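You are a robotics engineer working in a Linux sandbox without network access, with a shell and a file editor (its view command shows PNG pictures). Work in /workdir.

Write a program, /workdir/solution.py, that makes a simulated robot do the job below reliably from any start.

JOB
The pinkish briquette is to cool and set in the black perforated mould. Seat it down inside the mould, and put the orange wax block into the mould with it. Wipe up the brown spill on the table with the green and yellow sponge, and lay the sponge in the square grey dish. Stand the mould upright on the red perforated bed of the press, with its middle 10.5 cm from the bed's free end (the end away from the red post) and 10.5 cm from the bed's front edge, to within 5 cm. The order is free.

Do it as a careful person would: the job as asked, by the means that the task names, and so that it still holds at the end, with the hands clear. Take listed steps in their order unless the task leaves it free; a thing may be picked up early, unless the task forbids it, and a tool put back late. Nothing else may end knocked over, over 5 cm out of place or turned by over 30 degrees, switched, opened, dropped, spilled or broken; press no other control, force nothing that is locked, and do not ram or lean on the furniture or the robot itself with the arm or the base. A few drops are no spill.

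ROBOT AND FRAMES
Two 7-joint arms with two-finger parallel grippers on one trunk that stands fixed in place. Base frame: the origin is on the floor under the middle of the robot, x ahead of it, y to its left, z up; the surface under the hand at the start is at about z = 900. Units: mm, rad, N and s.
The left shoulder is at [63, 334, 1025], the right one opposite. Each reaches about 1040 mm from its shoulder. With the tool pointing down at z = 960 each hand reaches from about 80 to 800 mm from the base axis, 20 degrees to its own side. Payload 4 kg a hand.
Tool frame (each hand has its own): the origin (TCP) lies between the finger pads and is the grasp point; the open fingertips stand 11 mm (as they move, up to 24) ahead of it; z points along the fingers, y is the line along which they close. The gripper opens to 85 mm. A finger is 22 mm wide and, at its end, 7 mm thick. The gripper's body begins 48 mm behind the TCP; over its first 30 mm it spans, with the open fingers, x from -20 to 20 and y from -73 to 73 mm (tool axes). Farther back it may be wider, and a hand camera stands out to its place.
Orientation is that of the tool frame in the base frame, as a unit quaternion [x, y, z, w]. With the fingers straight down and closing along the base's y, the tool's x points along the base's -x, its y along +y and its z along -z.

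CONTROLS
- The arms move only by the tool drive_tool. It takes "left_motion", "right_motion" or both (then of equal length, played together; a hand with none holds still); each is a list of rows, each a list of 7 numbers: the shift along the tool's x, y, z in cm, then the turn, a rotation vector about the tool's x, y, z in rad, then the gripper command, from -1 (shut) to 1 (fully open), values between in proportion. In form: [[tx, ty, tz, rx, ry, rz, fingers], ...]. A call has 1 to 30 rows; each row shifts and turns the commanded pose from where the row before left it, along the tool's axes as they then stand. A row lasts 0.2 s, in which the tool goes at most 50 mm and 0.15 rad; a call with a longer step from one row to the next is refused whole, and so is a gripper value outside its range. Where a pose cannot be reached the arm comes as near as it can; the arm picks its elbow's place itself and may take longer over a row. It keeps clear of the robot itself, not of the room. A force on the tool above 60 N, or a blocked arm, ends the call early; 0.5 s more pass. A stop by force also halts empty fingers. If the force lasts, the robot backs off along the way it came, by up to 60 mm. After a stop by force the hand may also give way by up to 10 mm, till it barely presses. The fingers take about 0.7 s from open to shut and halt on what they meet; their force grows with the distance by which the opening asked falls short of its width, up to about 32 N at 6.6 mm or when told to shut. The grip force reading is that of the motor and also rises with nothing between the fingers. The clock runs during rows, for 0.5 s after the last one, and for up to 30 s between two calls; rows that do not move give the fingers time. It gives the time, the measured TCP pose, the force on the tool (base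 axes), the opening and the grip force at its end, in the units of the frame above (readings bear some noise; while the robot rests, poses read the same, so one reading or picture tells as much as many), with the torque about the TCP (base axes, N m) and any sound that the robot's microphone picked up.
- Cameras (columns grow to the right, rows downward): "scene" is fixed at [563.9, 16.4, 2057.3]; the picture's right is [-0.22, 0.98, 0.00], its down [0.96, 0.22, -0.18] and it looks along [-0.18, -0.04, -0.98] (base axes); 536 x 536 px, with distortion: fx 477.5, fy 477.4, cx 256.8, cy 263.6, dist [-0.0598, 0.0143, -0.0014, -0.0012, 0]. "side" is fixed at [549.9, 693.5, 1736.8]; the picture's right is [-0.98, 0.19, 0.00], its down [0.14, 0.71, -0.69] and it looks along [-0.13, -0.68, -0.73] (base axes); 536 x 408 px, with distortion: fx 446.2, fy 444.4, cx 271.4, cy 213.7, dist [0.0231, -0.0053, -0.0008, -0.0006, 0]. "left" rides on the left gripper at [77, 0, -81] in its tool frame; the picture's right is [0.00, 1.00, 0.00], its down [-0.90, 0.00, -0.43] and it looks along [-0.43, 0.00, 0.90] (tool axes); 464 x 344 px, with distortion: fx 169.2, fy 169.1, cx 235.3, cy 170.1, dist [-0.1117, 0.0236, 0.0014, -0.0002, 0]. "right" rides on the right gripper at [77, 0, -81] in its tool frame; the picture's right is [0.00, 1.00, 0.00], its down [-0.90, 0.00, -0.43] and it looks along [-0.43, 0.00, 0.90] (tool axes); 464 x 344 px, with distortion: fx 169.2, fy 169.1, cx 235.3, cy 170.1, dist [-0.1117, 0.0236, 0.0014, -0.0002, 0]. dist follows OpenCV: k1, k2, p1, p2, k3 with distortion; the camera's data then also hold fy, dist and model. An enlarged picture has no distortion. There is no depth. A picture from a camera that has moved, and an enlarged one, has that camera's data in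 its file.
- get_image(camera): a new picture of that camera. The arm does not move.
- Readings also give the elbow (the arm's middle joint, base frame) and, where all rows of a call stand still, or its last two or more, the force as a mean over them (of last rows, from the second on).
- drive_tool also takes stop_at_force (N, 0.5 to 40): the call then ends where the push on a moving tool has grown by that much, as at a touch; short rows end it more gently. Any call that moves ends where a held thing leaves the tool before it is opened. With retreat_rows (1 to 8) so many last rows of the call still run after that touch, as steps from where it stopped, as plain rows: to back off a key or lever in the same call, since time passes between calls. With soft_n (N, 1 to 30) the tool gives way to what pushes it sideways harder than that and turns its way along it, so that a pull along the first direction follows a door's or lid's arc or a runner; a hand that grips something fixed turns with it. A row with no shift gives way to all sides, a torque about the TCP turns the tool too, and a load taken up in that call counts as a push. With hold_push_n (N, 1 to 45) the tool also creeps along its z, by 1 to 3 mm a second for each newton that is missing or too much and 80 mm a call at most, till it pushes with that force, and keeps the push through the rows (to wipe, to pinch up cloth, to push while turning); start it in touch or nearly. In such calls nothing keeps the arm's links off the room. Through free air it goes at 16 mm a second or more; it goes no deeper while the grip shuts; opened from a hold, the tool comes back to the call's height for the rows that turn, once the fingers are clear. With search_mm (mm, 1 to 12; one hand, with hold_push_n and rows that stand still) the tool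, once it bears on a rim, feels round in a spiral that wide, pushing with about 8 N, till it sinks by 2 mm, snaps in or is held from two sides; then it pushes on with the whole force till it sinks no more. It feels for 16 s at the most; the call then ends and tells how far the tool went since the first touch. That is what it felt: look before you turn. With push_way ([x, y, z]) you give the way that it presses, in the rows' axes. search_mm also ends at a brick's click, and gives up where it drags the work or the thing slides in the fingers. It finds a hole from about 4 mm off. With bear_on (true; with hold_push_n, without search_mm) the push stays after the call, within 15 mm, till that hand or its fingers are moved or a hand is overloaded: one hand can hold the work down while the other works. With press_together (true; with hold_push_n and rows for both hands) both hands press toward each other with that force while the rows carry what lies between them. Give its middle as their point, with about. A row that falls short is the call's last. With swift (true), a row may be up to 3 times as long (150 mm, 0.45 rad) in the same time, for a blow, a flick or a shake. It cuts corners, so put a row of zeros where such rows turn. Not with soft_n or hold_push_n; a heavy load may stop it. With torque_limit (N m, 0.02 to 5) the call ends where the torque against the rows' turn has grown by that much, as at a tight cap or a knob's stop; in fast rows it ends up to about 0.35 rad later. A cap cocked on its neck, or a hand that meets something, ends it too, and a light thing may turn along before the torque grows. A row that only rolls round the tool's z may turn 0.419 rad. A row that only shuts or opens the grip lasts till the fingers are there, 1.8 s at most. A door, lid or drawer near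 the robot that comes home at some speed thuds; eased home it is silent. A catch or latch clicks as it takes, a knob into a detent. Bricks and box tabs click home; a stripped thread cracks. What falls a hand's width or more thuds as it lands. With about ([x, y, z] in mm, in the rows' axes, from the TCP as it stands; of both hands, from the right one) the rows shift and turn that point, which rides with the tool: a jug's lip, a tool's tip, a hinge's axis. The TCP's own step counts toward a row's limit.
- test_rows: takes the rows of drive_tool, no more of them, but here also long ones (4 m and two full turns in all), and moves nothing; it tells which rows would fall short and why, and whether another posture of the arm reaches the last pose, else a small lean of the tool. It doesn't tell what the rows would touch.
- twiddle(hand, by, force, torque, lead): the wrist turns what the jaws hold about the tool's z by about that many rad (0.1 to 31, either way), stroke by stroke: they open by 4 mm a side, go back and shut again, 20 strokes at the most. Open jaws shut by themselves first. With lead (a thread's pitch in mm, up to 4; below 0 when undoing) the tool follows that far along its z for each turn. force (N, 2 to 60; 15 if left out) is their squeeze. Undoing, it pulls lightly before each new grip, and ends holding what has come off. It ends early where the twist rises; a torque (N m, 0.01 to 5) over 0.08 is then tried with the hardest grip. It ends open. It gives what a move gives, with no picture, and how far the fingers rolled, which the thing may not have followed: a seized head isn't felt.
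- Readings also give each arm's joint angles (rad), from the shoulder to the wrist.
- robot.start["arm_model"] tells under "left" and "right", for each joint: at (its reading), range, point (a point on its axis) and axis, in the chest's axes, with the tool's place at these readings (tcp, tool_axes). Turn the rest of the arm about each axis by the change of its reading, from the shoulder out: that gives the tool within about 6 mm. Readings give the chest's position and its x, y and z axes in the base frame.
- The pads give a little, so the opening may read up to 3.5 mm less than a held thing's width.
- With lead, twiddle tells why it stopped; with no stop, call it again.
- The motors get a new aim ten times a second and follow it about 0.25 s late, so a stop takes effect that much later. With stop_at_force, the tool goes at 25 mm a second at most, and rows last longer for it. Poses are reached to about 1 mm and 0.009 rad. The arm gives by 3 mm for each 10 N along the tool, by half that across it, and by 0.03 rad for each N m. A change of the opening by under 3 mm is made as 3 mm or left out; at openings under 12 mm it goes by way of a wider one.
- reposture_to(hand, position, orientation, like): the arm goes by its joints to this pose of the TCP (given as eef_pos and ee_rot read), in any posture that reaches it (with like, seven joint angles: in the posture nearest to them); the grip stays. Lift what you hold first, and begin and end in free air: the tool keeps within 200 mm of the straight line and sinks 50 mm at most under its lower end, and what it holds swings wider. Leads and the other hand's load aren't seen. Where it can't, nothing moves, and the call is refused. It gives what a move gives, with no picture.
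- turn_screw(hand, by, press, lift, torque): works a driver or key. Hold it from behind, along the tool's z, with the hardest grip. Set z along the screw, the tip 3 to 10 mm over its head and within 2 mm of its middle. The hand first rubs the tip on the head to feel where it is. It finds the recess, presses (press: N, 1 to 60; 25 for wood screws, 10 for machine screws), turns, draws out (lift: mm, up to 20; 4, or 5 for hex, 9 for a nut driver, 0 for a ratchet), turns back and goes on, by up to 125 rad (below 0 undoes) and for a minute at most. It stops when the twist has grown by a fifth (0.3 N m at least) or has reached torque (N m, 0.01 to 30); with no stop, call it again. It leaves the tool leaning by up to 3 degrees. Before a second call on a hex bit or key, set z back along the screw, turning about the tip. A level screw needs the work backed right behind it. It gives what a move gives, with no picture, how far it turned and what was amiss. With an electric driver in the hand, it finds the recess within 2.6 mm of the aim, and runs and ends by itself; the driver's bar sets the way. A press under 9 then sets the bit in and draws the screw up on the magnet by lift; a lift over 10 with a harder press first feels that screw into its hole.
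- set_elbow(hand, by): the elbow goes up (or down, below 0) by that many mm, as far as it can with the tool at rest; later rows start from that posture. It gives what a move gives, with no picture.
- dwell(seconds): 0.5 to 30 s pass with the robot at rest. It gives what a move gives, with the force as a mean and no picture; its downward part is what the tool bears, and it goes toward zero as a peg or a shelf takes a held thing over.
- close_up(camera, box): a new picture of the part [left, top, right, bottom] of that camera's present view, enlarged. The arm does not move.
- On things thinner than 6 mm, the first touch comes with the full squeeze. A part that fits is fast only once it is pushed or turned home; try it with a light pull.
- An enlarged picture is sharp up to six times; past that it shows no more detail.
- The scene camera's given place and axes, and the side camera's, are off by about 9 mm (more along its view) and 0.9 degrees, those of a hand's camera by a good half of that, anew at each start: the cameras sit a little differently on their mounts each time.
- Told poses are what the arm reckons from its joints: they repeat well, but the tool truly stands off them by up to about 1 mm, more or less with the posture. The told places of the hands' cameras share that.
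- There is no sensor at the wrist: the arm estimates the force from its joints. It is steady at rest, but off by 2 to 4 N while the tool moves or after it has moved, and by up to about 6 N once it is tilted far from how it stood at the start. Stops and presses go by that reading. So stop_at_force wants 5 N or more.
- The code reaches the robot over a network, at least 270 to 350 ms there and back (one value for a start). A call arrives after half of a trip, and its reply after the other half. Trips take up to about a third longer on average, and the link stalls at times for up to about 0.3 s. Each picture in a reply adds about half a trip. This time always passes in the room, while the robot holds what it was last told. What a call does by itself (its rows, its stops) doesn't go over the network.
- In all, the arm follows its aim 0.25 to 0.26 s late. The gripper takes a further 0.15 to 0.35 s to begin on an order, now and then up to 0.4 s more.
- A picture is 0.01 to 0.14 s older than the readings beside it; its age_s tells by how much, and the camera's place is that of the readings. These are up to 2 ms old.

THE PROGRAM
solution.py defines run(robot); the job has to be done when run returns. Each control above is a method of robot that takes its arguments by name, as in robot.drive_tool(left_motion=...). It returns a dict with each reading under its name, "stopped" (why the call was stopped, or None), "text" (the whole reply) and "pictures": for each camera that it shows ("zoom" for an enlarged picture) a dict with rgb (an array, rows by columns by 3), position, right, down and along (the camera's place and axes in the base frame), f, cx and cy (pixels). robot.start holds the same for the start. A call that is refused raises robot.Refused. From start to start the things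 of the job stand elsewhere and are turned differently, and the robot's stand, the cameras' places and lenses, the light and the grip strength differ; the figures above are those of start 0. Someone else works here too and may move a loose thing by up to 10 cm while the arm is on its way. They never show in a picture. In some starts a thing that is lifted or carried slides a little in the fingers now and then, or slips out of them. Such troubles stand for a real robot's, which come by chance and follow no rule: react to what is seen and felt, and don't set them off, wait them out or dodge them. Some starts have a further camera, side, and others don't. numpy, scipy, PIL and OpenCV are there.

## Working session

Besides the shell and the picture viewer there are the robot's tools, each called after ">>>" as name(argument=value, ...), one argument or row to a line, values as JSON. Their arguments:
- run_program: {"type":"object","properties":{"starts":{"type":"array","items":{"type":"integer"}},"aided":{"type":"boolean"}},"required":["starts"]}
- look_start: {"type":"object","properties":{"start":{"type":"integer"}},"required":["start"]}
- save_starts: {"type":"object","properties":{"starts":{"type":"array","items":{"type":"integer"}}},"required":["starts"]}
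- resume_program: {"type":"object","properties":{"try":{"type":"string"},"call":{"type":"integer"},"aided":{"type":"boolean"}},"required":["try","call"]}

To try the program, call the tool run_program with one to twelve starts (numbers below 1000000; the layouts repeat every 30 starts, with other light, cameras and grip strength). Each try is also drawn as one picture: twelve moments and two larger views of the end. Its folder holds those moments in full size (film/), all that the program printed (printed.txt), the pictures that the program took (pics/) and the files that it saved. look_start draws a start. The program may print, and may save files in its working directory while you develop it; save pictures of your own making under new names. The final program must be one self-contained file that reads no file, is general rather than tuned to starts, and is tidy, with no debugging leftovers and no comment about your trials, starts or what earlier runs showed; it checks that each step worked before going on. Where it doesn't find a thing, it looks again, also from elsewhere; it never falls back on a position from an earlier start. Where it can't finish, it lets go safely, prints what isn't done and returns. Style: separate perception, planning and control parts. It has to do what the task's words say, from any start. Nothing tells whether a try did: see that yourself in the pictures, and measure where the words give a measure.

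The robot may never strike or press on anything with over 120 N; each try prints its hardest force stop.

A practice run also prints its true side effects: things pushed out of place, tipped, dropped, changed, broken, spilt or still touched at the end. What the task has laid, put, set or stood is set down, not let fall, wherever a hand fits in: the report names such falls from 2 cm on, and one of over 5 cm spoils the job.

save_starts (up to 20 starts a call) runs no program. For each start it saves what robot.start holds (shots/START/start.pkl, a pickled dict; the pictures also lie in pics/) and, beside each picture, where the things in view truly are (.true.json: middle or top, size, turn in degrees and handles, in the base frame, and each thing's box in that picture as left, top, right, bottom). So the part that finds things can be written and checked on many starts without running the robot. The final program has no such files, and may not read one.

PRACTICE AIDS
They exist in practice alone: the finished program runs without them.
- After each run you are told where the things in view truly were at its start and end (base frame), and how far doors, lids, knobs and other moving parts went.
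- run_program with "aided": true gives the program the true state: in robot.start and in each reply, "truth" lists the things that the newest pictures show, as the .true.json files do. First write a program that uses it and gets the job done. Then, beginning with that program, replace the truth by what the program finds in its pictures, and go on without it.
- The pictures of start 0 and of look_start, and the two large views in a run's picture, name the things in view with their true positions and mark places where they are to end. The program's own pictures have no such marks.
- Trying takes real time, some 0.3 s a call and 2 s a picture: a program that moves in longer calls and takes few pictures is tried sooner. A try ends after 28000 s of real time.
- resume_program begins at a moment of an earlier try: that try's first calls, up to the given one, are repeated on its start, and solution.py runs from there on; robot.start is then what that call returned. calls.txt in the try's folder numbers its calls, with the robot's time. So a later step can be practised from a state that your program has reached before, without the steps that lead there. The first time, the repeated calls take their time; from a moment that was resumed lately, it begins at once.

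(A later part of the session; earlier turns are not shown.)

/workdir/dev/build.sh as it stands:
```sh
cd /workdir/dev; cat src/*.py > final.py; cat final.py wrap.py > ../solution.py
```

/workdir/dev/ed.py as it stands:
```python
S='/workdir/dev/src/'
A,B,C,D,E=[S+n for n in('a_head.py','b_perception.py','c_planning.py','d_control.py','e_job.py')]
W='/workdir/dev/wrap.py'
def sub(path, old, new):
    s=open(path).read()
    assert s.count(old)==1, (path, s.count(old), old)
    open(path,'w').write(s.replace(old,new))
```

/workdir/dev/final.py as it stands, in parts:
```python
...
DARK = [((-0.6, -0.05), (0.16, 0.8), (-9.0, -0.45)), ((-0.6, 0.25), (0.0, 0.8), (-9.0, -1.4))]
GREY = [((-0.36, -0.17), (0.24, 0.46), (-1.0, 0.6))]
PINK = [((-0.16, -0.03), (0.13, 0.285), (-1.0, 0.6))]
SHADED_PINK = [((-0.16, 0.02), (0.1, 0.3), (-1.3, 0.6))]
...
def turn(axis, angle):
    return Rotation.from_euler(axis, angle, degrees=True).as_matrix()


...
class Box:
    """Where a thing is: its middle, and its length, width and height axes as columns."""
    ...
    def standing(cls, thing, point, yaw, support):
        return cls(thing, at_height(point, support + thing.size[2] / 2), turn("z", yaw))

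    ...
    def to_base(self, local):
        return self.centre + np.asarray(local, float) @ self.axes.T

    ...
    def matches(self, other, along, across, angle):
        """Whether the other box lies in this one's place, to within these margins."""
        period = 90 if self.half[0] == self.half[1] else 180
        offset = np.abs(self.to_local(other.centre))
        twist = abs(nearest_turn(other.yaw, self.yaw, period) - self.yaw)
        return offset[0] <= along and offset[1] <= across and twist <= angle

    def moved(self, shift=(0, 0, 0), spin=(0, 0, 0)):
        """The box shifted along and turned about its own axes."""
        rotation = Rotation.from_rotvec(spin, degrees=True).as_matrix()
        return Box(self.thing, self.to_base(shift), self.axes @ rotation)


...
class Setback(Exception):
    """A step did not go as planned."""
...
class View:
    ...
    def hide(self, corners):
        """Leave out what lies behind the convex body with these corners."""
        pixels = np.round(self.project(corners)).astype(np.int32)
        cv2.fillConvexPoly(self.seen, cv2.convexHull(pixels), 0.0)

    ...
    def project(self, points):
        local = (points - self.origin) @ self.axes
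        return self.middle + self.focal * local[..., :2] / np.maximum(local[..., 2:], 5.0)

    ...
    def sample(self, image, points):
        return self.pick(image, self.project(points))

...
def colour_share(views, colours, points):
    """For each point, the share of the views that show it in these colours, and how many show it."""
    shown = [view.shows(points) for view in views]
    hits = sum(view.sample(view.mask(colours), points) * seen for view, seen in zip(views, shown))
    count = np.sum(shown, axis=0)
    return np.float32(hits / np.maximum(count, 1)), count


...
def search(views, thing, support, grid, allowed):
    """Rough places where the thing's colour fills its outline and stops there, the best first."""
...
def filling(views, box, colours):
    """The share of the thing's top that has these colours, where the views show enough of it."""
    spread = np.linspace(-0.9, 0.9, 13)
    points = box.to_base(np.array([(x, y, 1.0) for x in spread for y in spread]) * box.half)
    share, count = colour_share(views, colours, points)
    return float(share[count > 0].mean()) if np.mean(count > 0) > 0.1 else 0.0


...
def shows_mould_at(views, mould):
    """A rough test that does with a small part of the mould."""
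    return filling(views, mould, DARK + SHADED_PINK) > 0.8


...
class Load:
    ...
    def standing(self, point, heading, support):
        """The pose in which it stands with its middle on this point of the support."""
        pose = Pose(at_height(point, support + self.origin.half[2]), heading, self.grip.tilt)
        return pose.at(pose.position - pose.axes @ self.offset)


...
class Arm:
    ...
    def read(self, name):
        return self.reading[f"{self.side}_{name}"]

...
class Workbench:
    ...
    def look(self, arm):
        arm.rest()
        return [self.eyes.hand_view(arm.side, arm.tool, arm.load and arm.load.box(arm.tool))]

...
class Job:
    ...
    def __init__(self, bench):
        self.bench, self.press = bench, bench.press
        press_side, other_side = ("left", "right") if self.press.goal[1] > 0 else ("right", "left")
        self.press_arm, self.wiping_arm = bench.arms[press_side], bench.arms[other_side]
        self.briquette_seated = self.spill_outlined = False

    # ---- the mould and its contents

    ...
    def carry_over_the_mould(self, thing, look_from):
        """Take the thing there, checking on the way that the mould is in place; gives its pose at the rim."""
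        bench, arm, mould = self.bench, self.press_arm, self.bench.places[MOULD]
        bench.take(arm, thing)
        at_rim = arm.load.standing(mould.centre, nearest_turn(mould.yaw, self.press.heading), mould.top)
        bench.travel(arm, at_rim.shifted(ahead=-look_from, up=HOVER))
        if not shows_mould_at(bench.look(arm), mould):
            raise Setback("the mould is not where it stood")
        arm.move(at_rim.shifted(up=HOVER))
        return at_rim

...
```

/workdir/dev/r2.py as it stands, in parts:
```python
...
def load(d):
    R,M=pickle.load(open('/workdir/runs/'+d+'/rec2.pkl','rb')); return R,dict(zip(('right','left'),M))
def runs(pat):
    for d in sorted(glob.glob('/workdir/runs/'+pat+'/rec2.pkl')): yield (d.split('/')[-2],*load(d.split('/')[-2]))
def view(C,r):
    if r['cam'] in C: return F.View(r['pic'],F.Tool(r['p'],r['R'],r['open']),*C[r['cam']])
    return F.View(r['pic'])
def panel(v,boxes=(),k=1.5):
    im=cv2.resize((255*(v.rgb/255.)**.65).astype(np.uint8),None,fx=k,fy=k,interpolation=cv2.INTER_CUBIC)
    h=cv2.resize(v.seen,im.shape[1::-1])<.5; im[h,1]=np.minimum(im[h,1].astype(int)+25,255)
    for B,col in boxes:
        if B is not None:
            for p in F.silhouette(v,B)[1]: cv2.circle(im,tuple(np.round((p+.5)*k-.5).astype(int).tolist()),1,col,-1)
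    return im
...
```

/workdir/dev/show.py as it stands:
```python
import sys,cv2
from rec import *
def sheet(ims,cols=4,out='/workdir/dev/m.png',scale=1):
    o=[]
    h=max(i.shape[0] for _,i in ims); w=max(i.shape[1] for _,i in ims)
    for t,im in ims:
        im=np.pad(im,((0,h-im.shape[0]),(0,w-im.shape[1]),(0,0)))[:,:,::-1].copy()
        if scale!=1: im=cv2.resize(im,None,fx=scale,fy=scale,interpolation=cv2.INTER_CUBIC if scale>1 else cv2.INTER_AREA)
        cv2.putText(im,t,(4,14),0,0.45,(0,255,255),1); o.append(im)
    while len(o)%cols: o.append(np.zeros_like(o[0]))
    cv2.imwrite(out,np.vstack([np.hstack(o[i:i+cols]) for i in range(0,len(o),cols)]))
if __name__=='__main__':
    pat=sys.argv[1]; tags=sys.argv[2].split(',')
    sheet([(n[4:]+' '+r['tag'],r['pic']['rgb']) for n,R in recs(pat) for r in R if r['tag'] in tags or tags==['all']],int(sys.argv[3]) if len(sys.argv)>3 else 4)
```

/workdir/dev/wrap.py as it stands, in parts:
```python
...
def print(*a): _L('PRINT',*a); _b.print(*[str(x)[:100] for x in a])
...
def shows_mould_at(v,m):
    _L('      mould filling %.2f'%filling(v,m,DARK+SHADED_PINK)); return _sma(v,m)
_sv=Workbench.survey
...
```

>>> run_program(
  starts=[136,131,132,134,125,126,127,128,129,130,133,135],
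  aided=true,
)

```text
start 136: the program ran to its end; ended at 432 s after 227 calls; force stops 0; side effects: none; picture: runs/030_start136/film.png
truly, at the start (base frame, mm): wet paper briquette middle [490.0, 320.0, 928.0], turned 0.0 degrees; briquette mould middle [500.0, 80.0, 950.0], turned 0.0 degrees; wax block middle [590.0, 250.0, 911.0], turned -90.0 degrees; sponge middle [527.0, -274.0, 916.0]; clip dish middle [724.0, -367.0, 912.0], turned -57.0 degrees; press loading bed top [780.0, 155.0, 945.0], turned -90.0 degrees; briquette press lever middle [780.0, 90.0, 1324.0], turned to -0.0 degrees (shut 0.0, open 38.0); briquette press ram middle [780.0, -95.0, 1092.0], slid to 0.0 (shut -2.0, open 50.0)
truly, at the end (base frame, mm): wet paper briquette middle [779.0, 170.0, 977.0], turned -90.0 degrees; briquette mould middle [780.0, 152.0, 995.0], turned 90.0 degrees; wax block middle [780.0, 172.0, 1017.0], turned 180.0 degrees; sponge middle [724.0, -367.0, 920.0]; clip dish middle [723.0, -367.0, 912.0], turned -57.0 degrees; rubber glove middle [610.0, 513.0, 1028.0], its own corners [[647.0, 567.0, 973.0], [655.0, 469.0, 973.0], [585.0, 480.0, 952.0], [574.0, 558.0, 975.0]], 35% lying open; rubber glove middle [645.0, 642.0, 1026.0], its own corners [[646.0, 695.0, 979.0], [590.0, 617.0, 981.0], [645.0, 589.0, 959.0], [692.0, 654.0, 942.0]], 32% lying open
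truly, parts that move: briquette press lever turns from 0 (shut) to 38 (open) degrees: -0 at the start, -0 to -0 on the way, -0 at the end; briquette press ram slides from -2 (shut) to 50 (open) mm: 0 at the start, 0 to 0 on the way, 0 at the end; wipes tub lid turns from 0 (shut) to 120 (open) degrees: -0 at the start, -0 to -0 on the way, -0 at the end

start 131: the program ran to its end; ended at 432 s after 228 calls; force stops 0; side effects: none; picture: runs/030_start131/film.png
truly, at the start (base frame, mm): wet paper briquette middle [371.0, 417.0, 928.0], turned 13.0 degrees; briquette mould middle [450.0, 80.0, 950.0], turned 0.0 degrees; wax block middle [540.0, 250.0, 911.0], turned -90.0 degrees; sponge middle [420.0, -427.0, 916.0]; clip dish middle [665.0, -375.0, 912.0], turned 58.0 degrees; press loading bed top [730.0, 155.0, 945.0], turned -90.0 degrees; briquette press ram middle [730.0, -95.0, 1092.0], slid to 0.0 (shut -2.0, open 50.0); briquette press lever middle [730.0, 90.0, 1324.0], turned to -0.0 degrees (shut 0.0, open 38.0); rubber glove middle [560.0, 513.0, 1028.0], its own corners [[597.0, 567.0, 973.0], [605.0, 469.0, 973.0], [535.0, 480.0, 952.0], [524.0, 558.0, 975.0]], 35% lying open
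truly, at the end (base frame, mm): wet paper briquette middle [729.0, 174.0, 977.0], turned 90.0 degrees; briquette mould middle [727.0, 156.0, 995.0], turned 90.0 degrees; wax block middle [729.0, 177.0, 1017.0], turned -180.0 degrees; sponge middle [664.0, -378.0, 920.0]; clip dish middle [665.0, -375.0, 912.0], turned 58.0 degrees; press loading bed top [730.0, 155.0, 945.0], turned -90.0 degrees; rubber glove middle [560.0, 513.0, 1028.0], its own corners [[597.0, 567.0, 973.0], [605.0, 469.0, 973.0], [535.0, 480.0, 952.0], [524.0, 558.0, 975.0]], 35% lying open; rubber glove middle [595.0, 642.0, 1026.0], its own corners [[596.0, 695.0, 979.0], [539.0, 617.0, 981.0], [595.0, 589.0, 959.0], [642.0, 654.0, 942.0]], 32% lying open
truly, parts that move: briquette press ram slides from -2 (shut) to 50 (open) mm: 0 at the start, 0 to 0 on the way, 0 at the end; briquette press lever turns from 0 (shut) to 38 (open) degrees: -0 at the start, -0 to -0 on the way, -0 at the end; wipes tub lid turns from 0 (shut) to 120 (open) degrees: -0 at the start, -0 to -0 on the way, -0 at the end

start 132: the program ran to its end; ended at 400 s after 216 calls; force stops 0; side effects: none; picture: runs/030_start132/film.png
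truly, at the start (base frame, mm): wet paper briquette middle [402.0, 291.0, 928.0], turned -178.0 degrees; briquette mould middle [520.0, 80.0, 950.0], turned -178.0 degrees; wax block middle [590.0, 250.0, 911.0], turned -90.0 degrees; sponge middle [479.0, -398.0, 916.0]; clip dish middle [720.0, -380.0, 912.0], turned -121.0 degrees; press loading bed top [780.0, 155.0, 945.0], turned -90.0 degrees; briquette press ram middle [780.0, -95.0, 1092.0], slid to 0.0 (shut -2.0, open 50.0)
truly, at the end (base frame, mm): wet paper briquette middle [773.0, 152.0, 977.0], turned -91.0 degrees; briquette mould middle [776.0, 173.0, 995.0], turned -90.0 degrees; wax block middle [776.0, 152.0, 1017.0], turned 180.0 degrees; sponge middle [723.0, -383.0, 920.0]; clip dish middle [720.0, -380.0, 912.0], turned -121.0 degrees; press loading bed top [780.0, 155.0, 945.0], turned -90.0 degrees; rubber glove middle [610.0, 513.0, 1028.0], its own corners [[647.0, 567.0, 973.0], [655.0, 469.0, 973.0], [585.0, 480.0, 952.0], [574.0, 558.0, 975.0]], 35% lying open
truly, parts that move: briquette press ram slides from -2 (shut) to 50 (open) mm: 0 at the start, 0 to 0 on the way, 0 at the end; briquette press lever turns from 0 (shut) to 38 (open) degrees: -0 at the start, -0 to -0 on the way, -0 at the end; wipes tub lid turns from 0 (shut) to 120 (open) degrees: -0 at the start, -0 to -0 on the way, -0 at the end

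start 134: the program ran to its end; ended at 441 s after 241 calls; force stops 0; side effects: none; picture: runs/030_start134/film.png
truly, at the start (base frame, mm): wet paper briquette middle [341.0, 403.0, 928.0], turned 15.0 degrees; briquette mould middle [427.0, 131.0, 950.0], turned -1.0 degrees; wax block middle [540.0, 300.0, 911.0], turned -90.0 degrees; sponge middle [531.0, -276.0, 916.0]; clip dish middle [538.0, -419.0, 912.0], turned 25.0 degrees; press loading bed top [730.0, 205.0, 945.0], turned -90.0 degrees; briquette press lever middle [730.0, 140.0, 1324.0], turned to -0.0 degrees (shut 0.0, open 38.0); briquette press ram middle [730.0, -45.0, 1092.0], slid to 0.0 (shut -2.0, open 50.0); rubber glove middle [560.0, 563.0, 1028.0], its own corners [[597.0, 617.0, 973.0], [605.0, 519.0, 973.0], [535.0, 530.0, 952.0], [524.0, 608.0, 975.0]], 35% lying open
truly, at the end (base frame, mm): wet paper briquette middle [732.0, 224.0, 977.0], turned 90.0 degrees; briquette mould middle [729.0, 204.0, 995.0], turned 90.0 degrees; wax block middle [731.0, 224.0, 1017.0], turned 180.0 degrees; sponge middle [538.0, -419.0, 920.0]; clip dish middle [537.0, -420.0, 912.0], turned 26.0 degrees; press loading bed top [730.0, 205.0, 945.0], turned -90.0 degrees; rubber glove middle [560.0, 563.0, 1028.0], its own corners [[597.0, 617.0, 973.0], [605.0, 519.0, 973.0], [535.0, 530.0, 952.0], [524.0, 608.0, 975.0]], 35% lying open; rubber glove middle [595.0, 692.0, 1026.0], its own corners [[596.0, 745.0, 979.0], [540.0, 667.0, 981.0], [595.0, 639.0, 959.0], [642.0, 704.0, 942.0]], 32% lying open
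truly, parts that move: briquette press lever turns from 0 (shut) to 38 (open) degrees: -0 at the start, -0 to -0 on the way, -0 at the end; briquette press ram slides from -2 (shut) to 50 (open) mm: 0 at the start, 0 to 0 on the way, 0 at the end; wipes tub lid turns from 0 (shut) to 120 (open) degrees: -0 at the start, -0 to -0 on the way, -0 at the end

start 125: the program ran to its end; ended at 404 s after 216 calls; force stops 0; side effects: none; picture: runs/030_start125/film.png
truly, at the start (base frame, mm): wet paper briquette middle [440.0, 320.0, 928.0], turned 0.0 degrees; briquette mould middle [388.0, 63.0, 950.0], turned 167.0 degrees; wax block middle [540.0, 250.0, 911.0], turned -90.0 degrees; sponge middle [389.0, -372.0, 916.0]; clip dish middle [656.0, -423.0, 912.0], turned 6.0 degrees; press loading bed top [730.0, 155.0, 945.0], turned -90.0 degrees; briquette press lever middle [730.0, 90.0, 1324.0], turned to -0.0 degrees (shut 0.0, open 38.0); briquette press ram middle [730.0, -95.0, 1092.0], slid to 0.0 (shut -2.0, open 50.0)
truly, at the end (base frame, mm): wet paper briquette middle [722.0, 177.0, 977.0], turned -90.0 degrees; briquette mould middle [725.0, 156.0, 995.0], turned 90.0 degrees; wax block middle [723.0, 177.0, 1017.0], turned 180.0 degrees; sponge middle [655.0, -423.0, 920.0]; clip dish middle [656.0, -423.0, 912.0], turned 6.0 degrees; press loading bed top [730.0, 155.0, 945.0], turned -90.0 degrees; rubber glove middle [560.0, 513.0, 1028.0], its own corners [[597.0, 567.0, 973.0], [605.0, 469.0, 973.0], [535.0, 480.0, 952.0], [524.0, 558.0, 975.0]], 35% lying open; rubber glove middle [595.0, 642.0, 1026.0], its own corners [[596.0, 695.0, 979.0], [540.0, 617.0, 981.0], [595.0, 589.0, 959.0], [642.0, 654.0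, 942.0]], 32% lying open
truly, parts that move: briquette press lever turns from 0 (shut) to 38 (open) degrees: -0 at the start, -0 to -0 on the way, -0 at the end; briquette press ram slides from -2 (shut) to 50 (open) mm: 0 at the start, 0 to 0 on the way, 0 at the end; wipes tub lid turns from 0 (shut) to 120 (open) degrees: -0 at the start, -0 to -0 on the way, -0 at the end

start 126: the program ran to its end; ended at 438 s after 237 calls; force stops 0; side effects: none; picture: runs/030_start126/film.png
truly, at the start (base frame, mm): wet paper briquette middle [302.0, 330.0, 928.0], turned -3.0 degrees; briquette mould middle [400.0, 80.0, 950.0], turned 0.0 degrees; wax block middle [490.0, 250.0, 911.0], turned -90.0 degrees; sponge middle [457.0, -270.0, 916.0]; clip dish middle [631.0, -368.0, 912.0], turned 166.0 degrees; press loading bed top [680.0, 155.0, 945.0], turned -90.0 degrees; briquette press ram middle [680.0, -95.0, 1092.0], slid to 0.0 (shut -2.0, open 50.0); briquette press lever middle [680.0, 90.0, 1324.0], turned to -0.0 degrees (shut 0.0, open 38.0); rubber glove middle [510.0, 513.0, 1028.0], its own corners [[547.0, 567.0, 973.0], [555.0, 469.0, 973.0], [485.0, 480.0, 952.0], [474.0, 558.0, 975.0]], 35% lying open
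truly, at the end (base frame, mm): wet paper briquette middle [679.0, 152.0, 977.0], turned 89.0 degrees; briquette mould middle [678.0, 172.0, 995.0], turned -90.0 degrees; wax block middle [679.0, 151.0, 1017.0], turned 179.0 degrees; sponge middle [632.0, -368.0, 920.0]; clip dish middle [631.0, -368.0, 912.0], turned 166.0 degrees; press loading bed top [680.0, 155.0, 945.0], turned -90.0 degrees; rubber glove middle [510.0, 513.0, 1028.0], its own corners [[547.0, 567.0, 973.0], [555.0, 469.0, 973.0], [485.0, 480.0, 952.0], [474.0, 558.0, 975.0]], 35% lying open; pulp wad middle [615.0, 550.0, 952.0], turned -54.0 degrees; wax marker middle [562.0, -624.0, 913.0], turned -158.0 degrees; pulp wad middle [645.0, 455.0, 952.0], turned -83.0 degrees
truly, parts that move: briquette press ram slides from -2 (shut) to 50 (open) mm: 0 at the start, 0 to 0 on the way, 0 at the end; briquette press lever turns from 0 (shut) to 38 (open) degrees: -0 at the start, -0 to -0 on the way, -0 at the end; wipes tub lid turns from 0 (shut) to 120 (open) degrees: -0 at the start, -0 to -0 on the way, -0 at the end

start 127: the program ran to its end; ended at 390 s after 216 calls; force stops 0; side effects: none; picture: runs/030_start127/film.png
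truly, at the start (base frame, mm): wet paper briquette middle [440.0, 270.0, 928.0], turned 0.0 degrees; briquette mould middle [406.0, 32.0, 950.0], turned 99.0 degrees; wax block middle [540.0, 200.0, 911.0], turned -90.0 degrees; sponge middle [371.0, -318.0, 916.0]; clip dish middle [544.0, -453.0, 912.0], turned -125.0 degrees; press loading bed top [730.0, 105.0, 945.0], turned -90.0 degrees; briquette press ram middle [730.0, -145.0, 1092.0], slid to 0.0 (shut -2.0, open 50.0); rubber glove middle [560.0, 463.0, 1028.0], its own corners [[597.0, 517.0, 973.0], [605.0, 419.0, 973.0], [535.0, 430.0, 952.0], [524.0, 508.0, 975.0]], 35% lying open; briquette press lever middle [730.0, 40.0, 1324.0], turned to -0.0 degrees (shut 0.0, open 38.0)
truly, at the end (base frame, mm): wet paper briquette middle [727.0, 127.0, 977.0], turned -91.0 degrees; briquette mould middle [727.0, 109.0, 995.0], turned 90.0 degrees; wax block middle [729.0, 128.0, 1017.0], turned 180.0 degrees; sponge middle [544.0, -453.0, 920.0]; clip dish middle [544.0, -453.0, 912.0], turned -125.0 degrees; press loading bed top [730.0, 105.0, 945.0], turned -90.0 degrees; rubber glove middle [560.0, 463.0, 1028.0], its own corners [[597.0, 517.0, 973.0], [605.0, 419.0, 973.0], [535.0, 430.0, 952.0], [524.0, 508.0, 975.0]], 35% lying open; rubber glove middle [595.0, 592.0, 1026.0], its own corners [[596.0, 645.0, 979.0], [540.0, 567.0, 981.0], [595.0, 539.0, 959.0], [642.0, 604.0, 942.0]], 32% lying open
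truly, parts that move: briquette press ram slides from -2 (shut) to 50 (open) mm: 0 at the start, 0 to 0 on the way, 0 at the end; briquette press lever turns from 0 (shut) to 38 (open) degrees: -0 at the start, -0 to -0 on the way, -0 at the end; wipes tub lid turns from 0 (shut) to 120 (open) degrees: -0 at the start, -0 to -0 on the way, -0 at the end

start 128: the program ran to its end; ended at 394 s after 208 calls; force stops 0; side effects: none; picture: runs/030_start128/film.png
truly, at the start (base frame, mm): wet paper briquette middle [390.0, 320.0, 928.0], turned 0.0 degrees; briquette mould middle [313.0, 59.0, 950.0], turned 2.0 degrees; wax block middle [490.0, 250.0, 911.0], turned -90.0 degrees; sponge middle [314.0, -291.0, 916.0]; clip dish middle [374.0, -440.0, 912.0], turned 105.0 degrees; press loading bed top [680.0, 155.0, 945.0], turned -90.0 degrees; briquette press ram middle [680.0, -95.0, 1092.0], slid to 0.0 (shut -2.0, open 50.0); briquette press lever middle [680.0, 90.0, 1324.0], turned to -0.0 degrees (shut 0.0, open 38.0); rubber glove middle [510.0, 513.0, 1028.0], its own corners [[547.0, 567.0, 973.0], [555.0, 469.0, 973.0], [485.0, 480.0, 952.0], [474.0, 558.0, 975.0]], 35% lying open
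truly, at the end (base frame, mm): wet paper briquette middle [678.0, 169.0, 977.0], turned -89.0 degrees; briquette mould middle [678.0, 151.0, 995.0], turned 90.0 degrees; wax block middle [679.0, 170.0, 1017.0], turned -179.0 degrees; sponge middle [373.0, -440.0, 920.0]; clip dish middle [374.0, -440.0, 912.0], turned 105.0 degrees; press loading bed top [680.0, 155.0, 945.0], turned -90.0 degrees; rubber glove middle [510.0, 513.0, 1028.0], its own corners [[547.0, 567.0, 973.0], [555.0, 469.0, 973.0], [485.0, 480.0, 952.0], [474.0, 558.0, 975.0]], 35% lying open; rubber glove middle [545.0, 642.0, 1026.0], its own corners [[546.0, 695.0, 979.0], [489.0, 617.0, 981.0], [545.0, 589.0, 959.0], [592.0, 654.0, 942.0]], 32% lying open; pulp wad middle [615.0, 550.0, 952.0], turned -54.0 degrees; wax marker middle [562.0, -623.0, 913.0], turned -158.0 degrees; pulp wad middle [645.0, 455.0, 952.0], turned -83.0 degrees
truly, parts that move: briquette press ram slides from -2 (shut) to 50 (open) mm: 0 at the start, 0 to 0 on the way, 0 at the end; briquette press lever turns from 0 (shut) to 38 (open) degrees: -0 at the start, -0 to -0 on the way, -0 at the end

start 129: the program ran to its end; ended at 409 s after 219 calls; force stops 0; side effects: none; picture: runs/030_start129/film.png
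truly, at the start (base frame, mm): wet paper briquette middle [490.0, 320.0, 928.0], turned 0.0 degrees; briquette mould middle [427.0, 57.0, 950.0], turned 5.0 degrees; wax block middle [590.0, 250.0, 911.0], turned -90.0 degrees; sponge middle [403.0, -382.0, 916.0]; clip dish middle [622.0, -355.0, 912.0], turned -20.0 degrees; press loading bed top [780.0, 155.0, 945.0], turned -90.0 degrees
truly, at the end (base frame, mm): wet paper briquette middle [778.0, 172.0, 977.0], turned -90.0 degrees; briquette mould middle [778.0, 153.0, 995.0], turned 90.0 degrees; wax block middle [780.0, 172.0, 1017.0], turned -180.0 degrees; sponge middle [622.0, -355.0, 920.0]; clip dish middle [622.0, -355.0, 912.0], turned -20.0 degrees; press loading bed top [780.0, 155.0, 945.0], turned -90.0 degrees; rubber glove middle [610.0, 513.0, 1028.0], its own corners [[647.0, 567.0, 973.0], [655.0, 469.0, 973.0], [585.0, 480.0, 952.0], [574.0, 558.0, 975.0]], 35% lying open; rubber glove middle [645.0, 642.0, 1026.0], its own corners [[646.0, 695.0, 979.0], [589.0, 617.0, 981.0], [645.0, 589.0, 959.0], [692.0, 654.0, 942.0]], 32% lying open
truly, parts that move: briquette press ram slides from -2 (shut) to 50 (open) mm: 0 at the start, 0 to 0 on the way, 0 at the end; briquette press lever turns from 0 (shut) to 38 (open) degrees: -0 at the start, -0 to -0 on the way, -0 at the end

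start 130: the program ran to its end; ended at 393 s after 218 calls; force stops 0; side effects: none; picture: runs/030_start130/film.png
truly, at the start (base frame, mm): wet paper briquette middle [440.0, 270.0, 928.0], turned 0.0 degrees; briquette mould middle [457.0, 39.0, 950.0], turned 101.0 degrees; wax block middle [540.0, 200.0, 911.0], turned -90.0 degrees; sponge middle [372.0, -350.0, 916.0]; clip dish middle [504.0, -526.0, 912.0], turned -167.0 degrees; press loading bed top [730.0, 105.0, 945.0], turned -90.0 degrees; briquette press ram middle [730.0, -145.0, 1092.0], slid to 0.0 (shut -2.0, open 50.0); briquette press lever middle [730.0, 40.0, 1324.0], turned to -0.0 degrees (shut 0.0, open 38.0); rubber glove middle [560.0, 463.0, 1028.0], its own corners [[597.0, 517.0, 973.0], [605.0, 419.0, 973.0], [535.0, 430.0, 952.0], [524.0, 508.0, 975.0]], 35% lying open
truly, at the end (base frame, mm): wet paper briquette middle [727.0, 120.0, 977.0], turned -91.0 degrees; briquette mould middle [727.0, 103.0, 995.0], turned 90.0 degrees; wax block middle [731.0, 121.0, 1017.0], turned 180.0 degrees; sponge middle [504.0, -527.0, 920.0]; clip dish middle [504.0, -526.0, 912.0], turned -167.0 degrees; rubber glove middle [560.0, 463.0, 1028.0], its own corners [[597.0, 517.0, 973.0], [605.0, 419.0, 973.0], [535.0, 430.0, 952.0], [524.0, 508.0, 975.0]], 35% lying open
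truly, parts that move: briquette press ram slides from -2 (shut) to 50 (open) mm: 0 at the start, 0 to 0 on the way, 0 at the end; briquette press lever turns from 0 (shut) to 38 (open) degrees: -0 at the start, -0 to -0 on the way, -0 at the end; wipes tub lid turns from 0 (shut) to 120 (open) degrees: -0 at the start, -0 to -0 on the way, -0 at the end

start 133: the program ran to its end; ended at 387 s after 213 calls; force stops 0; side effects: none; picture: runs/030_start133/film.png
truly, at the start (base frame, mm): wet paper briquette middle [343.0, 317.0, 928.0], turned 156.0 degrees; briquette mould middle [406.0, 79.0, 950.0], turned -85.0 degrees; wax block middle [540.0, 300.0, 911.0], turned -90.0 degrees; sponge middle [339.0, -266.0, 916.0]; clip dish middle [666.0, -352.0, 912.0], turned -25.0 degrees; press loading bed top [730.0, 205.0, 945.0], turned -90.0 degrees; briquette press ram middle [730.0, -45.0, 1092.0], slid to 0.0 (shut -2.0, open 50.0); briquette press lever middle [730.0, 140.0, 1324.0], turned to -0.0 degrees (shut 0.0, open 38.0)
truly, at the end (base frame, mm): wet paper briquette middle [727.0, 203.0, 977.0], turned 90.0 degrees; briquette mould middle [725.0, 224.0, 995.0], turned -90.0 degrees; wax block middle [726.0, 203.0, 1017.0], turned 180.0 degrees; sponge middle [665.0, -352.0, 920.0]; clip dish middle [666.0, -352.0, 912.0], turned -25.0 degrees; press loading bed top [730.0, 205.0, 945.0], turned -90.0 degrees; rubber glove middle [560.0, 563.0, 1028.0], its own corners [[597.0, 617.0, 973.0], [605.0, 519.0, 973.0], [535.0, 530.0, 952.0], [524.0, 608.0, 975.0]], 35% lying open; rubber glove middle [595.0, 692.0, 1026.0], its own corners [[596.0, 745.0, 979.0], [540.0, 667.0, 981.0], [595.0, 639.0, 959.0], [642.0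, 704.0, 942.0]], 32% lying open
truly, parts that move: briquette press ram slides from -2 (shut) to 50 (open) mm: 0 at the start, 0 to 0 on the way, 0 at the end; briquette press lever turns from 0 (shut) to 38 (open) degrees: -0 at the start, -0 to -0 on the way, -0 at the end; wipes tub lid turns from 0 (shut) to 120 (open) degrees: -0 at the start, -0 to -0 on the way, -0 at the end

start 135: the program ran to its end; ended at 373 s after 213 calls; force stops 0; side effects: none; picture: runs/030_start135/film.png
truly, at the start (base frame, mm): wet paper briquette middle [369.0, 399.0, 928.0], turned -170.0 degrees; briquette mould middle [435.0, 157.0, 950.0], turned 93.0 degrees; wax block middle [540.0, 300.0, 911.0], turned -90.0 degrees; sponge middle [391.0, -287.0, 916.0]; clip dish middle [609.0, -415.0, 912.0], turned -125.0 degrees; press loading bed top [730.0, 205.0, 945.0], turned -90.0 degrees; briquette press ram middle [730.0, -45.0, 1092.0], slid to 0.0 (shut -2.0, open 50.0); briquette press lever middle [730.0, 140.0, 1324.0], turned to -0.0 degrees (shut 0.0, open 38.0)
truly, at the end (base frame, mm): wet paper briquette middle [724.0, 221.0, 977.0], turned -91.0 degrees; briquette mould middle [726.0, 202.0, 995.0], turned 90.0 degrees; wax block middle [725.0, 222.0, 1017.0], turned 179.0 degrees; sponge middle [608.0, -415.0, 920.0]; clip dish middle [609.0, -415.0, 912.0], turned -125.0 degrees; press loading bed top [730.0, 205.0, 945.0], turned -90.0 degrees; rubber glove middle [560.0, 563.0, 1028.0], its own corners [[597.0, 617.0, 973.0], [605.0, 519.0, 973.0], [535.0, 530.0, 952.0], [524.0, 608.0, 975.0]], 35% lying open; rubber glove middle [595.0, 692.0, 1026.0], its own corners [[596.0, 745.0, 979.0], [540.0, 667.0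, 981.0], [595.0, 639.0, 959.0], [642.0, 704.0, 942.0]], 32% lying open
truly, parts that move: briquette press ram slides from -2 (shut) to 50 (open) mm: 0 at the start, 0 to 0 on the way, 0 at the end; briquette press lever turns from 0 (shut) to 38 (open) degrees: -0 at the start, -0 to -0 on the way, -0 at the end; wipes tub lid turns from 0 (shut) to 120 (open) degrees: -0 at the start, -0 to -0 on the way, -0 at the end
```

```bash
cd /workdir; for d in runs/030_*; do echo "$d reach:$(grep -c 'out of reach' $d/log.txt) unwind:$(grep -c UNWIND $d/log.txt) $(grep -h PRINT $d/log.txt) $(grep -E 'mould filling|briq filling|spill_left' $d/log.txt | awk '{printf "%s ", ($1=="spill_left")?$2:$3}')"; done; grep -h '>>' runs/030_*/log.txt | cut -c1-110 | sort | uniq -c | sort -rn | head
```

```text
runs/030_start125 reach:0 unwind:1  0.00 0.97 0.97 0.99 0.000 0.000 
runs/030_start126 reach:0 unwind:2  0.00 0.99 0.98 0.99 0.000 0.000 
runs/030_start127 reach:0 unwind:1  0.00 0.84 0.96 0.97 0.000 0.000 
runs/030_start128 reach:0 unwind:0  0.00 0.88 0.94 0.98 0.008 0.000 
runs/030_start129 reach:0 unwind:2  0.00 0.93 0.93 0.99 0.002 0.000 
runs/030_start130 reach:0 unwind:0  0.00 0.98 0.94 0.99 0.000 0.000 
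runs/030_start131 reach:0 unwind:3  0.00 0.98 0.94 0.98 0.000 0.000 
runs/030_start132 reach:0 unwind:1  0.00 0.94 0.94 0.99 0.000 0.000 
runs/030_start133 reach:0 unwind:0  0.00 1.00 0.97 1.00 0.000 0.000 
runs/030_start134 reach:0 unwind:2  0.00 0.96 0.96 0.96 0.032 0.019 0.000 
runs/030_start135 reach:0 unwind:0  0.00 0.98 0.97 0.99 0.000 0.000 
runs/030_start136 reach:0 unwind:2  0.00 1.00 0.94 1.00 0.000 0.000 
```

```bash
cd /workdir/dev; cat > t27.py <<'E'
from r2 import *
import re
ims=[]
for name in('030_start127','030_start128'):
    R,C=load(name); L=open('/workdir/runs/'+name+'/log.txt').read().split('\n')
    i=[k for k,l in enumerate(L) if 'mould filling' in l][0]; rec=int(L[i-1].split('rec')[1]); r=R[rec]; v=view(C,r)
    m=[re.search(r'\[\s*([-\d.]+)\s+([-\d.]+)\s+[\d.]+\s*\] yaw ([-\d.]+)',l) for l in L[:i] if l.startswith('< find mould')][-1]
    M=F.Box.standing(F.MOULD,(float(m[1]),float(m[2])),float(m[3]),945)
    im=panel(v,k=1.5); s=np.linspace(-.9,.9,13); pts=M.to_base(np.array([(x,y,1.) for x in s for y in s])*M.half)
    sh,c=F.colour_share([v],F.DARK+F.SHADED_PINK,pts)
    for p,a,b,t in zip(v.project(pts),sh,c,v.sample(v.tone,pts)):
        if b: cv2.circle(im,tuple(np.round((p+.5)*1.5-.5).astype(int).tolist()),1,(0,255,0) if a>.5 else (255,0,0),-1)
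    bad=v.sample(v.tone,pts)[(sh<.5)&(c>0)]; np.set_printoptions(precision=2); print(name,np.percentile(bad,[10,50,90],axis=0))
    ims.append((name,im))
sheet(ims,2)
E
python3 t27.py
```

```text
030_start127 [[-0.14  0.3  -2.41]
 [ 0.01  0.32 -1.44]
 [ 0.33  0.39 -0.09]]
030_start128 [[ 0.07  0.25 -2.44]
 [ 0.29  0.31 -2.32]
 [ 0.38  0.39 -1.7 ]]
```

View /workdir/dev/m.png

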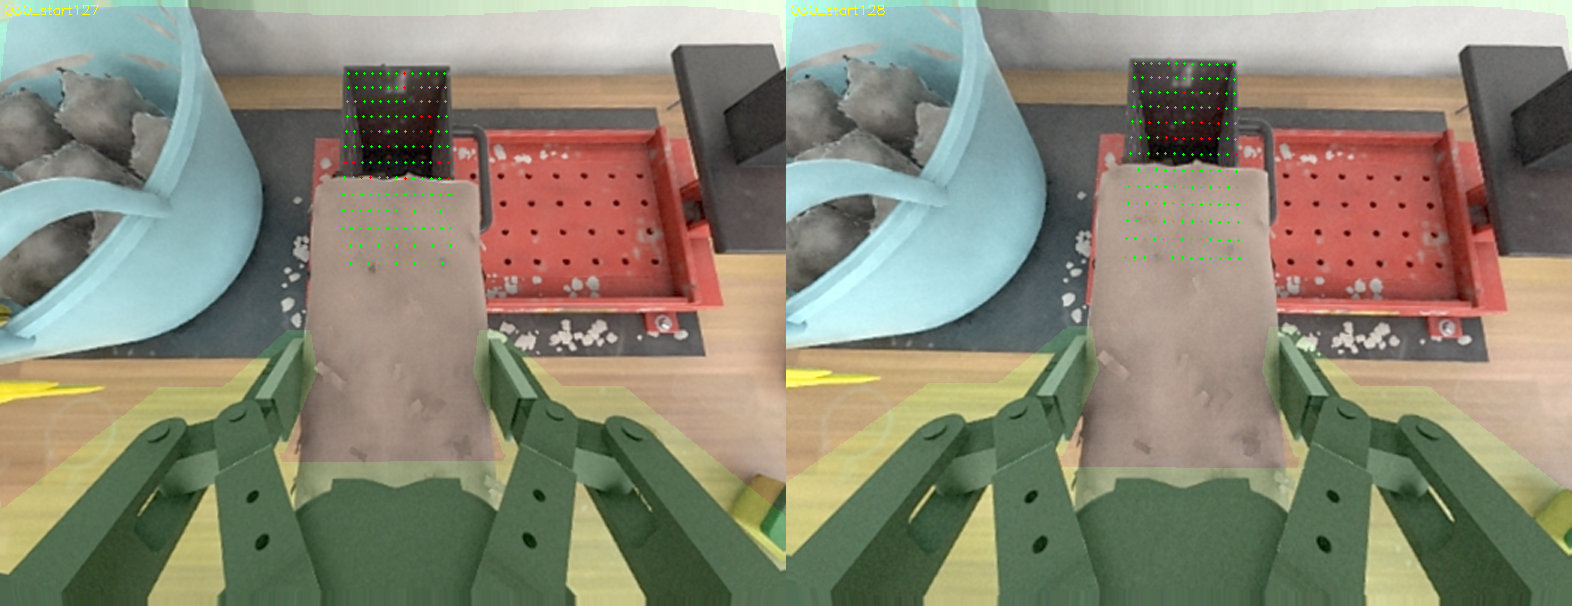

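```bash
cd /workdir/dev; cat > t28.py <<'E'
from r2 import *
import re
GLOOM=[((-0.6,0.5),(0.0,0.8),(-9.0,-1.9))]
out=[]
for pat in('016_*','023_*','027_*','030_*'):
  for name,R,C in runs(pat):
    L=open('/workdir/runs/'+name+'/log.txt').read().split('\n')
    ks=[k for k,l in enumerate(L) if 'mould filling' in l]
    if not ks: continue
    i=ks[0]; rec=int(L[i-1].split('rec')[1]); r=R[rec]; v=view(C,r)
    t=[t for t in r['truth'] if 'wet' in t['name']]
    if not t: continue
    B=F.Box(F.BRIQUETTE,np.array(t[0]['centre']),F.turn('z',t[0]['yaw']+90)); v.hide(B.centre+1.1*(B.corners-B.centre))
    m=[re.search(r'\[\s*([-\d.]+)\s+([-\d.]+)\s+[\d.]+\s*\] yaw ([-\d.]+)',l) for l in L[:i] if l.startswith('< find mould')][-1]
    M=F.Box.standing(F.MOULD,(float(m[1]),float(m[2])),0,945)
    out.append([[F.filling([v],M.moved((*d,0)),c) for d in((0,0),(0,30),(0,-30),(30,0),(0,60),(0,-60),(60,0))] for c in(F.DARK+F.SHADED_PINK,F.DARK+F.SHADED_PINK+GLOOM)])
o=np.array(out); np.set_printoptions(precision=2); print(len(o))
for k in(0,1): print(np.percentile(o[:,k],[0,3,10,50,90,100],axis=0))
E
python3 t28.py
```

```text
48
[[0.76 0.62 0.67 0.57 0.6  0.32 0.46]
 [0.85 0.74 0.69 0.62 0.67 0.33 0.52]
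 [0.9  0.76 0.71 0.67 0.68 0.35 0.56]
 [0.96 0.8  0.77 0.72 0.73 0.4  0.6 ]
 [0.99 0.84 0.82 0.75 0.79 0.46 0.69]
 [1.   0.85 0.92 0.78 0.81 0.64 0.76]]
[[0.76 0.62 0.72 0.57 0.6  0.33 0.46]
 [0.96 0.78 0.73 0.7  0.67 0.36 0.58]
 [0.98 0.78 0.76 0.72 0.7  0.37 0.58]
 [1.   0.81 0.8  0.75 0.73 0.42 0.62]
 [1.   0.85 0.83 0.77 0.79 0.47 0.74]
 [1.   0.86 0.93 0.78 0.82 0.64 0.77]]
```

```bash
cd /workdir/dev; python3 - <<'E'
from ed import *
sub(A,"GREY = [","GLOOM = [((-0.6, 0.5), (0.0, 0.8), (-9.0, -1.9))]\nGREY = [")
sub(B,"return filling(views, mould, DARK + SHADED_PINK) > 0.8","return filling(views, mould, DARK + GLOOM + SHADED_PINK) > 0.88")
sub(W,"filling(v,m,DARK+SHADED_PINK)","filling(v,m,DARK+GLOOM+SHADED_PINK)")
sub(E,"""        self.briquette_seated = self.spill_outlined = False
""","""        self.briquette_seated = self.spill_outlined = False
        self.doubted_place = None
""")
sub(E,"""        if not shows_mould_at(bench.look(arm), mould):
            raise Setback("the mould is not where it stood")
""","""        confirmed = self.doubted_place and self.doubted_place.matches(mould, 6, 6, 4)     # by a close look since
        if not (confirmed or shows_mould_at(bench.look(arm), mould)):
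            self.doubted_place = mould
            raise Setback("the mould is not where it stood")
""")
E
cd /workdir; sh dev/build.sh; awk 'length>120' dev/final.py; grep -n -A14 'def carry_over_the_mould' dev/final.py; python3 -c "import sys; sys.path.insert(0,'dev'); import final"
```

```text
1242:    def carry_over_the_mould(self, thing, look_from):
1243-        """Take the thing there, checking on the way that the mould is in place; gives its pose at the rim."""
1244-        bench, arm, mould = self.bench, self.press_arm, self.bench.places[MOULD]
1245-        bench.take(arm, thing)
1246-        at_rim = arm.load.standing(mould.centre, nearest_turn(mould.yaw, self.press.heading), mould.top)
1247-        bench.travel(arm, at_rim.shifted(ahead=-look_from, up=HOVER))
1248-        confirmed = self.doubted_place and self.doubted_place.matches(mould, 6, 6, 4)     # by a close look since
1249-        if not (confirmed or shows_mould_at(bench.look(arm), mould)):
1250-            self.doubted_place = mould
1251-            raise Setback("the mould is not where it stood")
1252-        arm.move(at_rim.shifted(up=HOVER))
1253-        return at_rim
1254-
1255-    def insert_the_briquette(self):
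1256-        """The fingers don't fit in beside it, so it is lowered until they rest on the rim."""
```

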